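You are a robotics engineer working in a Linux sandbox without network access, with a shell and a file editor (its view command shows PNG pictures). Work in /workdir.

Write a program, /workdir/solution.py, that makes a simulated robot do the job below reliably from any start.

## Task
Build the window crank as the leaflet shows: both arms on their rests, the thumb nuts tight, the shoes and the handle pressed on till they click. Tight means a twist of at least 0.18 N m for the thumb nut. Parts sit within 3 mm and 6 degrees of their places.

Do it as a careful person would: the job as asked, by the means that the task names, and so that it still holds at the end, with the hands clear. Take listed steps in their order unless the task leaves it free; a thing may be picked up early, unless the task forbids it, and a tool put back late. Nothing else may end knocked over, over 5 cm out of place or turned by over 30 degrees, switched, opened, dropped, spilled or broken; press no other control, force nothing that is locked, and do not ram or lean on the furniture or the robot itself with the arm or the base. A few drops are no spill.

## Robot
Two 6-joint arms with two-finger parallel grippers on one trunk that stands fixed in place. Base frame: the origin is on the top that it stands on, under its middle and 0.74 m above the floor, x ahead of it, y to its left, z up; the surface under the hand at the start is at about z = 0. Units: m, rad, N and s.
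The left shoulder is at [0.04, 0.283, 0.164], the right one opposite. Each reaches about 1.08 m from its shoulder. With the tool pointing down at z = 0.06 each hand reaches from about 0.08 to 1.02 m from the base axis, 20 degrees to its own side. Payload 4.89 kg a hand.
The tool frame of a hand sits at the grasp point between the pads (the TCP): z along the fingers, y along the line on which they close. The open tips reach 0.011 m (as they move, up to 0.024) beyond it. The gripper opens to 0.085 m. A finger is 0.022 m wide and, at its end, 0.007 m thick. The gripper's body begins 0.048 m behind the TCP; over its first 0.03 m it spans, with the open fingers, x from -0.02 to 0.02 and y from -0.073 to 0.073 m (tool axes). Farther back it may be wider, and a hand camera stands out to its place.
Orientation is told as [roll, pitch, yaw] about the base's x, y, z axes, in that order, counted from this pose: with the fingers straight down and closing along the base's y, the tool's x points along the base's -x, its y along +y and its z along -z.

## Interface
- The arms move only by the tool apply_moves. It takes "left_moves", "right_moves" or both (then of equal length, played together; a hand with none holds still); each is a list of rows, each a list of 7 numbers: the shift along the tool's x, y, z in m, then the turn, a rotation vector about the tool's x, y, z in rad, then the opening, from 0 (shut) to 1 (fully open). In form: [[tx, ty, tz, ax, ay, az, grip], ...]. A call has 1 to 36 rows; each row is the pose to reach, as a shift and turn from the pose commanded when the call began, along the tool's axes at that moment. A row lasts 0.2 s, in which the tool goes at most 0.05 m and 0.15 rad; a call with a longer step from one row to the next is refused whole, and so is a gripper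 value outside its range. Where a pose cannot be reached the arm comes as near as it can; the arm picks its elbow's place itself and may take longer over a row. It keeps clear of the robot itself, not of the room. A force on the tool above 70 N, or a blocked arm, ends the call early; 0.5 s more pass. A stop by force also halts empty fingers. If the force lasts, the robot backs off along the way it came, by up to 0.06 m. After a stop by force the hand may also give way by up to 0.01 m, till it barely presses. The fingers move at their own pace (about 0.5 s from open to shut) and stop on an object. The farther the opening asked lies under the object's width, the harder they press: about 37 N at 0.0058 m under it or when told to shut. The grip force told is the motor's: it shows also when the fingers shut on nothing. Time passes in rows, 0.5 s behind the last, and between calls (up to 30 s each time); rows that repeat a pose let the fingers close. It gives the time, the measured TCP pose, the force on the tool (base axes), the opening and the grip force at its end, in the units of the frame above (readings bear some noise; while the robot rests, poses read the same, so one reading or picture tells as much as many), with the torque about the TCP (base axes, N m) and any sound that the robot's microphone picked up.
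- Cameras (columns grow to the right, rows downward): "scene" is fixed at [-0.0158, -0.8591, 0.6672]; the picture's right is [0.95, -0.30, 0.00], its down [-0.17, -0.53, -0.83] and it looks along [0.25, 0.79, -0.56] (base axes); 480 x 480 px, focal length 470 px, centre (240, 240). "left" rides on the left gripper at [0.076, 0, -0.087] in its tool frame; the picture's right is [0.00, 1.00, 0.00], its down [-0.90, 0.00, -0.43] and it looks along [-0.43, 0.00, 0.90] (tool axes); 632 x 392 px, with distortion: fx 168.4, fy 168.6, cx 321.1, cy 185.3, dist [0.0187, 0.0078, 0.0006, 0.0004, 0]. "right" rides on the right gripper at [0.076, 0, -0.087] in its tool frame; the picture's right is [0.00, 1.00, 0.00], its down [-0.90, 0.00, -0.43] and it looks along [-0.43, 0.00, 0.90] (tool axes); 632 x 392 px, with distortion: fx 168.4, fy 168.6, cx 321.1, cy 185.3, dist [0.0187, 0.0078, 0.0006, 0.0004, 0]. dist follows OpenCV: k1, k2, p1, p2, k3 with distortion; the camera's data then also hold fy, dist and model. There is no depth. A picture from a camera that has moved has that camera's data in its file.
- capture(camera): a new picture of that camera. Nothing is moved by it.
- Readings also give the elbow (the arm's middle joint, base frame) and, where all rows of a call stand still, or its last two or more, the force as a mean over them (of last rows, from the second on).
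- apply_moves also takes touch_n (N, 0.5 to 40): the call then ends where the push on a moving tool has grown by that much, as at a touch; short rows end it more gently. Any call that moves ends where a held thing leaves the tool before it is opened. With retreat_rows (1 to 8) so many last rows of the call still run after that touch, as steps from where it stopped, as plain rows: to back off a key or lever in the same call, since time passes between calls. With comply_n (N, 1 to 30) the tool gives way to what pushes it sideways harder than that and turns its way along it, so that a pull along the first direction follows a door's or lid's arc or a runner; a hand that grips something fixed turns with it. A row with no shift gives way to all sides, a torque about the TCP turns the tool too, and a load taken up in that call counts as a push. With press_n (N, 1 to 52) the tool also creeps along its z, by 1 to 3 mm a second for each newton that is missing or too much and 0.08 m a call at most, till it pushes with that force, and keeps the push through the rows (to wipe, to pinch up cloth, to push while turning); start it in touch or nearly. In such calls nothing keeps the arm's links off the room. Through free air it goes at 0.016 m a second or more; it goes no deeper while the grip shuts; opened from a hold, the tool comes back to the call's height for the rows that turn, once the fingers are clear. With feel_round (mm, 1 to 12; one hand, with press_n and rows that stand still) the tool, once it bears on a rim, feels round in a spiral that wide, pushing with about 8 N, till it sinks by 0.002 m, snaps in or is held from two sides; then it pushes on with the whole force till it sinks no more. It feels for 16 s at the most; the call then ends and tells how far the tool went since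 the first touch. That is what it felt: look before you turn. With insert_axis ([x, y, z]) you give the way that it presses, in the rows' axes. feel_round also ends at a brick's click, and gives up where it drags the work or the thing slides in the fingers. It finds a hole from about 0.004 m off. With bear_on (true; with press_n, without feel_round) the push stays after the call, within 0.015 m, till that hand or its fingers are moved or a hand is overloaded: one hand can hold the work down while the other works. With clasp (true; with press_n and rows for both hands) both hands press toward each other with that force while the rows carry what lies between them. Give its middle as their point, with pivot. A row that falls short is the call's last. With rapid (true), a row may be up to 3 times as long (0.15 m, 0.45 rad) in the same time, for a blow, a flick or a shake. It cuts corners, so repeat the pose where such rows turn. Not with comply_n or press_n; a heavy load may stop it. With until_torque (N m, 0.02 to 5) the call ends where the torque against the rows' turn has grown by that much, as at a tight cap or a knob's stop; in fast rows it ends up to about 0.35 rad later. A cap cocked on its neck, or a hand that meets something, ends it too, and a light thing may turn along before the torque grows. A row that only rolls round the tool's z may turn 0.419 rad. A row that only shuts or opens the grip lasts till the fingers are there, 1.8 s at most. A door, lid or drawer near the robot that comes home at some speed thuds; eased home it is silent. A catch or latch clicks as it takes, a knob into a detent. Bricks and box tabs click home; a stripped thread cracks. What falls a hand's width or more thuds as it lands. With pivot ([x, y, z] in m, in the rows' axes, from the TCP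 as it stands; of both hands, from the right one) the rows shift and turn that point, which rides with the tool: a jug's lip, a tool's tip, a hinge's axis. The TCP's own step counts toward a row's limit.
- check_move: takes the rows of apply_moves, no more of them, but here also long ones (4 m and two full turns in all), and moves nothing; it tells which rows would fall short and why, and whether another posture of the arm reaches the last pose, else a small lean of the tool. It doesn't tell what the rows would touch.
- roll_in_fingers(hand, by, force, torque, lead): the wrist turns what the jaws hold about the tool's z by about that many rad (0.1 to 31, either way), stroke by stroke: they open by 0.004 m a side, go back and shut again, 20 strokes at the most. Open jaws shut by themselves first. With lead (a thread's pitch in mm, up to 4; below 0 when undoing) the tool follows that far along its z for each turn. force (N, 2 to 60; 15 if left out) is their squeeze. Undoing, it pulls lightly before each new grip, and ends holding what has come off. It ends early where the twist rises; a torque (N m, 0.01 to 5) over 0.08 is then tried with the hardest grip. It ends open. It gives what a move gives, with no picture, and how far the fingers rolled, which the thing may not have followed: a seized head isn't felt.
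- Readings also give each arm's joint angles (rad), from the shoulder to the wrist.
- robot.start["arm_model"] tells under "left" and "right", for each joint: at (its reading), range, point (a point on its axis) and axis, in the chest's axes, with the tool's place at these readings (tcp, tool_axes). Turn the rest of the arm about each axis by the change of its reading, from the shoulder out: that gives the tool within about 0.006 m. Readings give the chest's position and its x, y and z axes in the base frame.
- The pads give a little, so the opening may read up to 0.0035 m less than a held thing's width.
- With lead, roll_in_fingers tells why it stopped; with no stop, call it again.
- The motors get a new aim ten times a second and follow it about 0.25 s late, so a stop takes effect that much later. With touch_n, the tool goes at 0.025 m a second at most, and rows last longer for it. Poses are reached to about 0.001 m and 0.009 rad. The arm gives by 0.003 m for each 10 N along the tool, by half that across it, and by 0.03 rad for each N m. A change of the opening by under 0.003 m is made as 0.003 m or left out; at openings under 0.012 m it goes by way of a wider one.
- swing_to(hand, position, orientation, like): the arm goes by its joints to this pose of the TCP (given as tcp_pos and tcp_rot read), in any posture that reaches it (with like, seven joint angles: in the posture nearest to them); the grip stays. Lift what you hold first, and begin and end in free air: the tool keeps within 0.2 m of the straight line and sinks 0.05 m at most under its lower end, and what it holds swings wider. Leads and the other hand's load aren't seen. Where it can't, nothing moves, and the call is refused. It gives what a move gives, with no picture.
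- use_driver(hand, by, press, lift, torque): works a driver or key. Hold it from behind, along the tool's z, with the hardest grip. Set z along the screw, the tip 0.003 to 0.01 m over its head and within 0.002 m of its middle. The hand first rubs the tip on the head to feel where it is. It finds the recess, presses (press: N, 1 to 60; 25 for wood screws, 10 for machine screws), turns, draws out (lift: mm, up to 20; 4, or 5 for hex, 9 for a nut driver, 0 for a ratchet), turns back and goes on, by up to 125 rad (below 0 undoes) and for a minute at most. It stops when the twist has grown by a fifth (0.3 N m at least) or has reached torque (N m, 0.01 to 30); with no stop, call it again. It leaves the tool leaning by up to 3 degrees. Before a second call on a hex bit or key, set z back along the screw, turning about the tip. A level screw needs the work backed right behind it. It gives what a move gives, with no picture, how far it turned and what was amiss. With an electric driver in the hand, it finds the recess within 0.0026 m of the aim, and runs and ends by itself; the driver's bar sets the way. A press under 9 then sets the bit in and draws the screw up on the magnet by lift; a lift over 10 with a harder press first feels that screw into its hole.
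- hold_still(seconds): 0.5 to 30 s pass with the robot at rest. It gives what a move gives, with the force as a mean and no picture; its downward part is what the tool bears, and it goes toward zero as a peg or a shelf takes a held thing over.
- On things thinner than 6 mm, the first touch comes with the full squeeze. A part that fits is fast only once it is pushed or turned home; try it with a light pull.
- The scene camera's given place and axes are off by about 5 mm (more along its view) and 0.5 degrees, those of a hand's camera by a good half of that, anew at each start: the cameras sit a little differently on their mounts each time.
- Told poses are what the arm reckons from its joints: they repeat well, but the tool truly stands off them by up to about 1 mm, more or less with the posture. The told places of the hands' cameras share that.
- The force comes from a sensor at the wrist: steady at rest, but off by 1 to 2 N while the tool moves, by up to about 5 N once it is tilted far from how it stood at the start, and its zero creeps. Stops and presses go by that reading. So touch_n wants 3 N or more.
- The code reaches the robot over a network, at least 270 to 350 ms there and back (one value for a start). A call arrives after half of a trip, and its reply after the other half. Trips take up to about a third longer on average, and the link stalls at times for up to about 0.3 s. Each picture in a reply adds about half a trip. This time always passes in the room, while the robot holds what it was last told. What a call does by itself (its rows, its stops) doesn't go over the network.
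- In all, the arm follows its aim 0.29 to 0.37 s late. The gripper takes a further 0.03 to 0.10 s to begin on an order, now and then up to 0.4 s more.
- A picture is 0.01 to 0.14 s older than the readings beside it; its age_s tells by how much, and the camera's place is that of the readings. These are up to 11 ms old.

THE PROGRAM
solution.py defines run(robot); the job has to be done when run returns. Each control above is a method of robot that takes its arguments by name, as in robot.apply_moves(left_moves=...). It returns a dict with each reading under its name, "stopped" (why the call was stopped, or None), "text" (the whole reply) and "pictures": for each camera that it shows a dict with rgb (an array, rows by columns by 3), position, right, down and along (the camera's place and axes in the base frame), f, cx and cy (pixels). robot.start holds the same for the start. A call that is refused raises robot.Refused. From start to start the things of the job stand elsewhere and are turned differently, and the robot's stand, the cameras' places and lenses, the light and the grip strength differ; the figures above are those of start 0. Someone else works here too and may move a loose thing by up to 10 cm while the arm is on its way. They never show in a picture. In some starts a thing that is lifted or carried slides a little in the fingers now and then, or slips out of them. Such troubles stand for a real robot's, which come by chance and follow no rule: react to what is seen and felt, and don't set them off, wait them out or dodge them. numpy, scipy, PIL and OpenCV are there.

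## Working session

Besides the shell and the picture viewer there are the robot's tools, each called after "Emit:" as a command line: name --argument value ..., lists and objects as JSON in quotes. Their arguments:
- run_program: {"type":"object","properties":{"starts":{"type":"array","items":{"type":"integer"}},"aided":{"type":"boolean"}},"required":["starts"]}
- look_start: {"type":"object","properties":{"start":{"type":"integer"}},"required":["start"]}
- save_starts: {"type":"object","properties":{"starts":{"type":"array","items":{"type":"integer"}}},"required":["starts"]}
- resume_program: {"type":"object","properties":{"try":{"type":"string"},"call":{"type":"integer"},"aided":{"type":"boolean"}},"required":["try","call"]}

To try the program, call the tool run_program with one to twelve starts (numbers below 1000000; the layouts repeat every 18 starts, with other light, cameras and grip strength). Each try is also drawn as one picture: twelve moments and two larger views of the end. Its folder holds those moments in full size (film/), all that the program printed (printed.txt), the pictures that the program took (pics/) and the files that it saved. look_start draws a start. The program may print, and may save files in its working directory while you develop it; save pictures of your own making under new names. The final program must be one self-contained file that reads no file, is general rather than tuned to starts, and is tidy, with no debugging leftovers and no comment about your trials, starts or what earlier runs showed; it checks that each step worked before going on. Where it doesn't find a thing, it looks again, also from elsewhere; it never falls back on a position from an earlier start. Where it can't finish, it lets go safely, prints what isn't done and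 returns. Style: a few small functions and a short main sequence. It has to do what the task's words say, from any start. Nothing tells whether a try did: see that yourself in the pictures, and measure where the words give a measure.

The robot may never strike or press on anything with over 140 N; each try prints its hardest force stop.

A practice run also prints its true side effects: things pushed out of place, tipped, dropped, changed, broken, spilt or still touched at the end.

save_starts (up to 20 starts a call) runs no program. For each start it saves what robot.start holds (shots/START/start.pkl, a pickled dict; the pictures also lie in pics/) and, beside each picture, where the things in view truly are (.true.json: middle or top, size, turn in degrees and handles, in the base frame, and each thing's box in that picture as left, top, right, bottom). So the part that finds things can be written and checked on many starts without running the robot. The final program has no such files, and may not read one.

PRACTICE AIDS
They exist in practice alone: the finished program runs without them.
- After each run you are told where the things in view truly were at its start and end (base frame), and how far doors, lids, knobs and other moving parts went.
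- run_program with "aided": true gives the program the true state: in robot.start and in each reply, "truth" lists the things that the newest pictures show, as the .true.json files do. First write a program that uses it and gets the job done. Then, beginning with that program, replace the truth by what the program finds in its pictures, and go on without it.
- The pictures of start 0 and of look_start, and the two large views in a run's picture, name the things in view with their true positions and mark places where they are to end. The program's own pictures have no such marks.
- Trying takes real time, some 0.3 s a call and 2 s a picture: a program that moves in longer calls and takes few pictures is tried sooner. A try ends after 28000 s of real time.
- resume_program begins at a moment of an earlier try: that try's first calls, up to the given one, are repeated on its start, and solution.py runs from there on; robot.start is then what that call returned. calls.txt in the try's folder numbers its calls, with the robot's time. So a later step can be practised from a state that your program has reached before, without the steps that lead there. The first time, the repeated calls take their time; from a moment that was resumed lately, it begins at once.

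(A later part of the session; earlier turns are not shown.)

View /tmp/b.png

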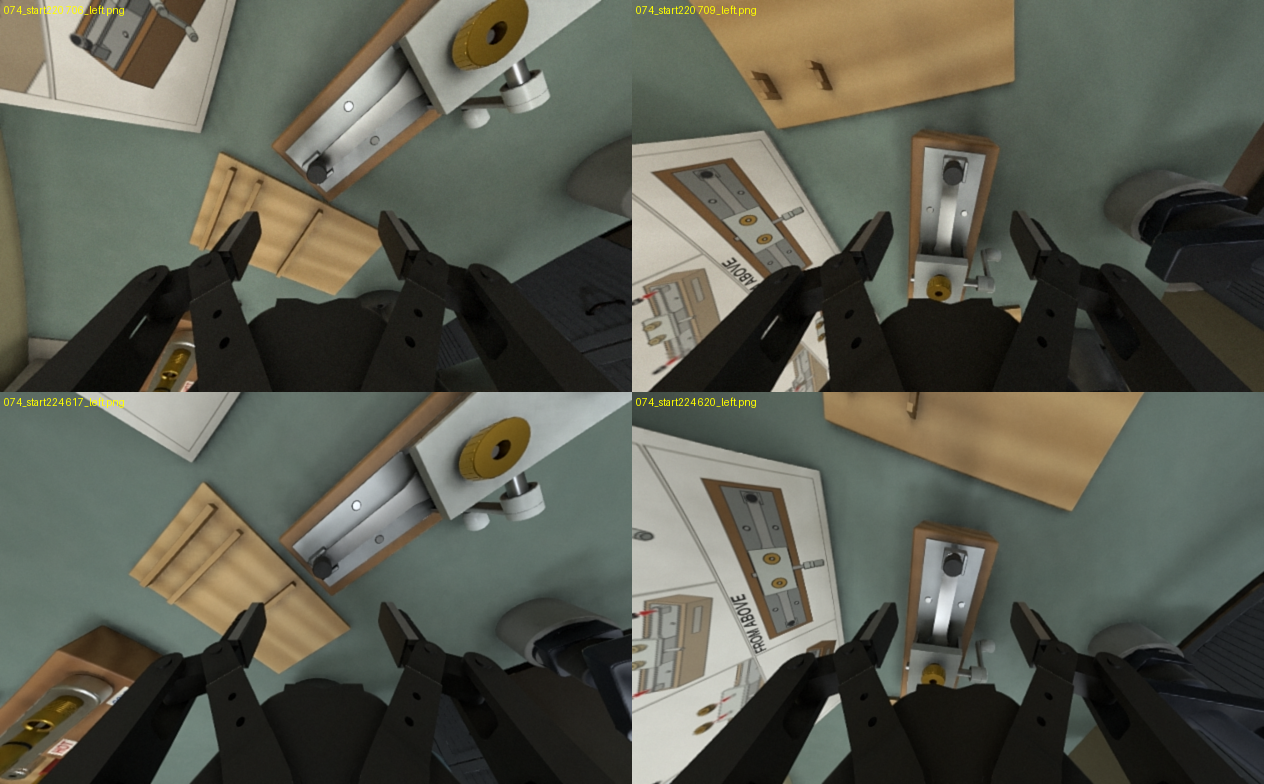

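View /tmp/c.png

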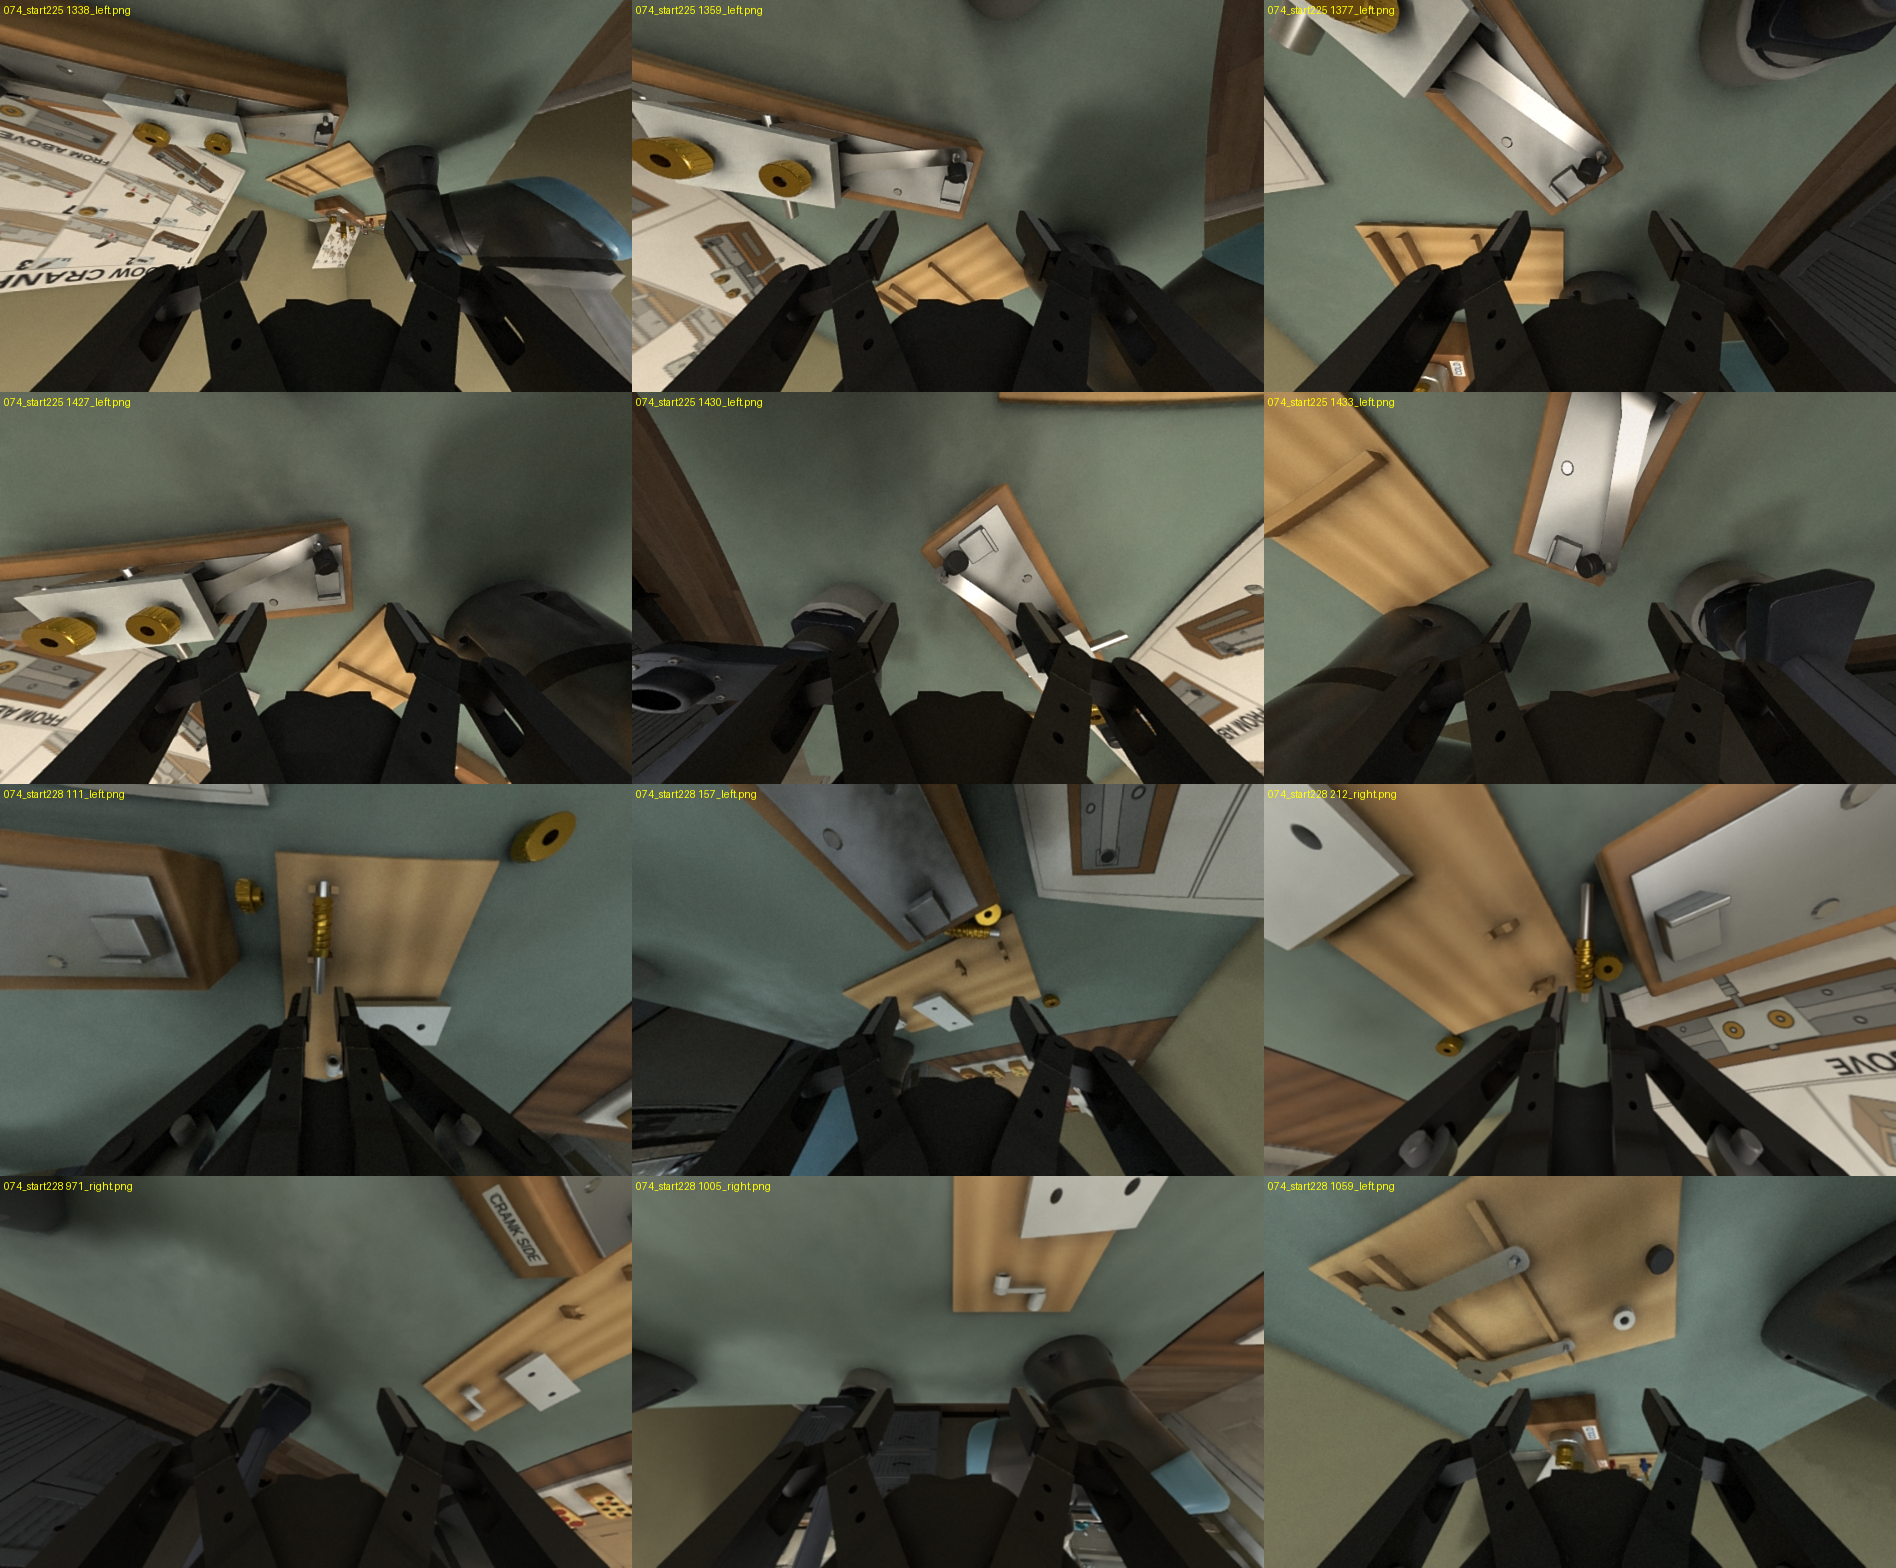

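Emit:
run_program --starts '[232,233,234,235]'

```text
start 232: the program ran to its end; ended at 1741 s after 674 calls; force stops 0; side effects: none; picture: runs/075_start232/film.png
truly, at the start (base frame, m): crank operator base middle [0.364, -0.02, 0.056], turned -93.0 degrees; bushing middle [0.204, 0.164, 0.006], turned -114.0 degrees; gear arm middle [0.373, 0.32, 0.028], turned 180.0 degrees; bushing middle [0.178, 0.361, 0.011], turned 88.0 degrees; gear arm middle [0.373, 0.23, 0.028], turned 180.0 degrees; worm shaft middle [0.386, -0.274, 0.025], turned -87.0 degrees; gear cover middle [0.199, -0.438, 0.013], turned 8.0 degrees; slide shoe middle [0.223, 0.218, 0.016], turned -150.0 degrees; thumb nut middle [0.41, -0.308, 0.018], turned -79.0 degrees; slide shoe middle [0.176, 0.236, 0.007], turned 146.0 degrees; thumb nut middle [0.276, -0.293, 0.018], turned -122.0 degrees; crank handle middle [0.203, -0.335, 0.019], turned -17.0 degrees; leaflet middle [0.594, -0.015, 0.133], turned -90.0 degrees; worm parts board middle [0.314, -0.329, 0.013], turned -87.0 degrees; gear parts board middle [0.33, 0.275, 0.011], turned -90.0 degrees
truly, at the end (base frame, m): crank operator base middle [0.363, -0.02, 0.056], turned -92.0 degrees; gear arm middle [0.359, -0.107, 0.085], turned -92.0 degrees; gear arm middle [0.367, 0.069, 0.085], turned 88.0 degrees; worm shaft middle [0.349, -0.019, 0.08], turned 80.0 degrees; gear cover middle [0.363, -0.02, 0.092], turned 88.0 degrees; slide shoe middle [0.37, 0.137, 0.089], turned 163.0 degrees; thumb nut middle [0.362, -0.051, 0.109], turned -85.0 degrees; slide shoe middle [0.357, -0.176, 0.089], turned -1.0 degrees; thumb nut middle [0.364, 0.012, 0.109], turned -87.0 degrees; crank handle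 middle [0.289, -0.017, 0.053], turned -92.0 degrees

start 233: the program ran to its end; ended at 1395 s after 538 calls; force stops 0; side effects: none; picture: runs/075_start233/film.png
truly, at the start (base frame, m): crank operator base middle [0.336, 0.015, 0.056], turned -115.0 degrees; bushing middle [0.25, 0.263, 0.015], turned 1.0 degrees; gear arm middle [0.338, 0.4, 0.028], turned -169.0 degrees; bushing middle [0.17, 0.307, 0.015], turned -154.0 degrees; gear arm middle [0.356, 0.312, 0.028], turned -169.0 degrees; worm shaft middle [0.389, -0.234, 0.025], turned -91.0 degrees; gear cover middle [0.468, -0.332, 0.015], turned -4.0 degrees; slide shoe middle [0.244, 0.344, 0.016], turned -147.0 degrees; thumb nut middle [0.46, -0.392, 0.009], turned -176.0 degrees; slide shoe middle [0.213, 0.225, 0.007], turned -167.0 degrees; thumb nut middle [0.332, -0.363, 0.018], turned 175.0 degrees; crank handle middle [0.202, -0.282, 0.019], turned -21.0 degrees; leaflet middle [0.581, -0.05, 0.133], turned -89.0 degrees; gear parts board middle [0.304, 0.348, 0.011], turned -79.0 degrees; worm parts board middle [0.313, -0.283, 0.013], turned -91.0 degrees
truly, at the end (base frame, m): crank operator base middle [0.339, 0.012, 0.056], turned -115.0 degrees; gear arm middle [0.301, -0.067, 0.085], turned -115.0 degrees; gear arm middle [0.376, 0.091, 0.085], turned 65.0 degrees; worm shaft middle [0.326, 0.018, 0.08], turned -104.0 degrees; gear cover middle [0.339, 0.011, 0.092], turned 65.0 degrees; slide shoe middle [0.271, -0.129, 0.089], turned 129.0 degrees; thumb nut middle [0.325, -0.017, 0.109], turned -124.0 degrees; slide shoe middle [0.405, 0.153, 0.089], turned 66.0 degrees; thumb nut middle [0.352, 0.04, 0.109], turned -145.0 degrees; crank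 handle middle [0.272, 0.044, 0.053], turned -115.0 degrees

start 234: the program ran to its end; ended at 1704 s after 697 calls; force stops 0; side effects: none; picture: runs/075_start234/film.png
truly, at the start (base frame, m): crank operator base middle [0.333, -0.049, 0.056], turned -90.0 degrees; bushing middle [0.281, 0.162, 0.011], turned 177.0 degrees; gear arm middle [0.308, 0.315, 0.028], turned 177.0 degrees; bushing middle [0.318, 0.367, 0.011], turned -97.0 degrees; gear arm middle [0.303, 0.225, 0.028], turned 177.0 degrees; worm shaft middle [0.355, -0.285, 0.025], turned -90.0 degrees; gear cover middle [0.365, -0.437, 0.015], turned 161.0 degrees; slide shoe middle [0.129, 0.294, 0.016], turned 75.0 degrees; thumb nut middle [0.265, -0.441, 0.009], turned 176.0 degrees; slide shoe middle [0.12, 0.19, 0.016], turned 132.0 degrees; thumb nut middle [0.442, -0.339, 0.009], turned -85.0 degrees; leaflet middle [0.535, 0.03, 0.133], turned -89.0 degrees; gear parts board middle [0.262, 0.272, 0.011], turned -93.0 degrees
truly, at the end (base frame, m): crank operator base middle [0.331, -0.048, 0.056], turned -90.0 degrees; gear arm middle [0.331, -0.135, 0.085], turned -90.0 degrees; gear arm middle [0.331, 0.041, 0.085], turned 90.0 degrees; worm shaft middle [0.317, -0.048, 0.08], turned 79.0 degrees; gear cover middle [0.331, -0.048, 0.092], turned -90.0 degrees; slide shoe middle [0.331, -0.204, 0.089], turned -59.0 degrees; thumb nut middle [0.331, -0.08, 0.109], turned -161.0 degrees; slide shoe middle [0.331, 0.109, 0.089], turned 107.0 degrees; thumb nut middle [0.331, -0.017, 0.109], turned -61.0 degrees; crank handle middle [0.257, -0.048, 0.053], turned -90.0 degrees
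Trouble: there is no clear way for the left hand

start 235: the program ran to its end; ended at 2015 s after 741 calls; force stops 0; side effects: none; picture: runs/075_start235/film.png
truly, at the start (base frame, m): crank operator base middle [0.321, 0.015, 0.056], turned -91.0 degrees; bushing middle [0.229, 0.221, 0.006], turned 159.0 degrees; gear arm middle [0.356, 0.378, 0.028], turned 176.0 degrees; bushing middle [0.361, 0.429, 0.011], turned 128.0 degrees; gear arm middle [0.35, 0.288, 0.028], turned 176.0 degrees; worm shaft middle [0.405, -0.235, 0.025], turned -90.0 degrees; gear cover middle [0.305, -0.285, 0.018], turned -90.0 degrees; slide shoe middle [0.236, 0.425, 0.016], turned -146.0 degrees; thumb nut middle [0.473, -0.334, 0.018], turned 75.0 degrees; slide shoe middle [0.468, 0.326, 0.007], turned -141.0 degrees; leaflet middle [0.59, 0.02, 0.133], turned -90.0 degrees; gear parts board middle [0.31, 0.336, 0.011], turned -94.0 degrees; faucet body middle [0.4, 0.69, 0.071], turned -90.0 degrees
truly, at the end (base frame, m): crank operator base middle [0.322, 0.014, 0.056], turned -91.0 degrees; gear arm middle [0.32, -0.075, 0.085], turned -91.0 degrees; gear arm middle [0.324, 0.102, 0.085], turned 89.0 degrees; worm shaft middle [0.308, 0.014, 0.08], turned -91.0 degrees; gear cover middle [0.323, 0.015, 0.092], turned -91.0 degrees; slide shoe middle [0.319, -0.143, 0.089], turned 123.0 degrees; thumb nut middle [0.323, 0.045, 0.109], turned 142.0 degrees; slide shoe middle [0.326, 0.17, 0.089], turned -156.0 degrees; thumb nut middle [0.321, -0.018, 0.109], turned -158.0 degrees; crank handle middle [0.248, 0.015, 0.053], turned -91.0 degrees
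Trouble: the worm slipped out of the fingers
Trouble: the arm slipped out of the fingers
Trouble: the arm does not lie straight on its rest
```

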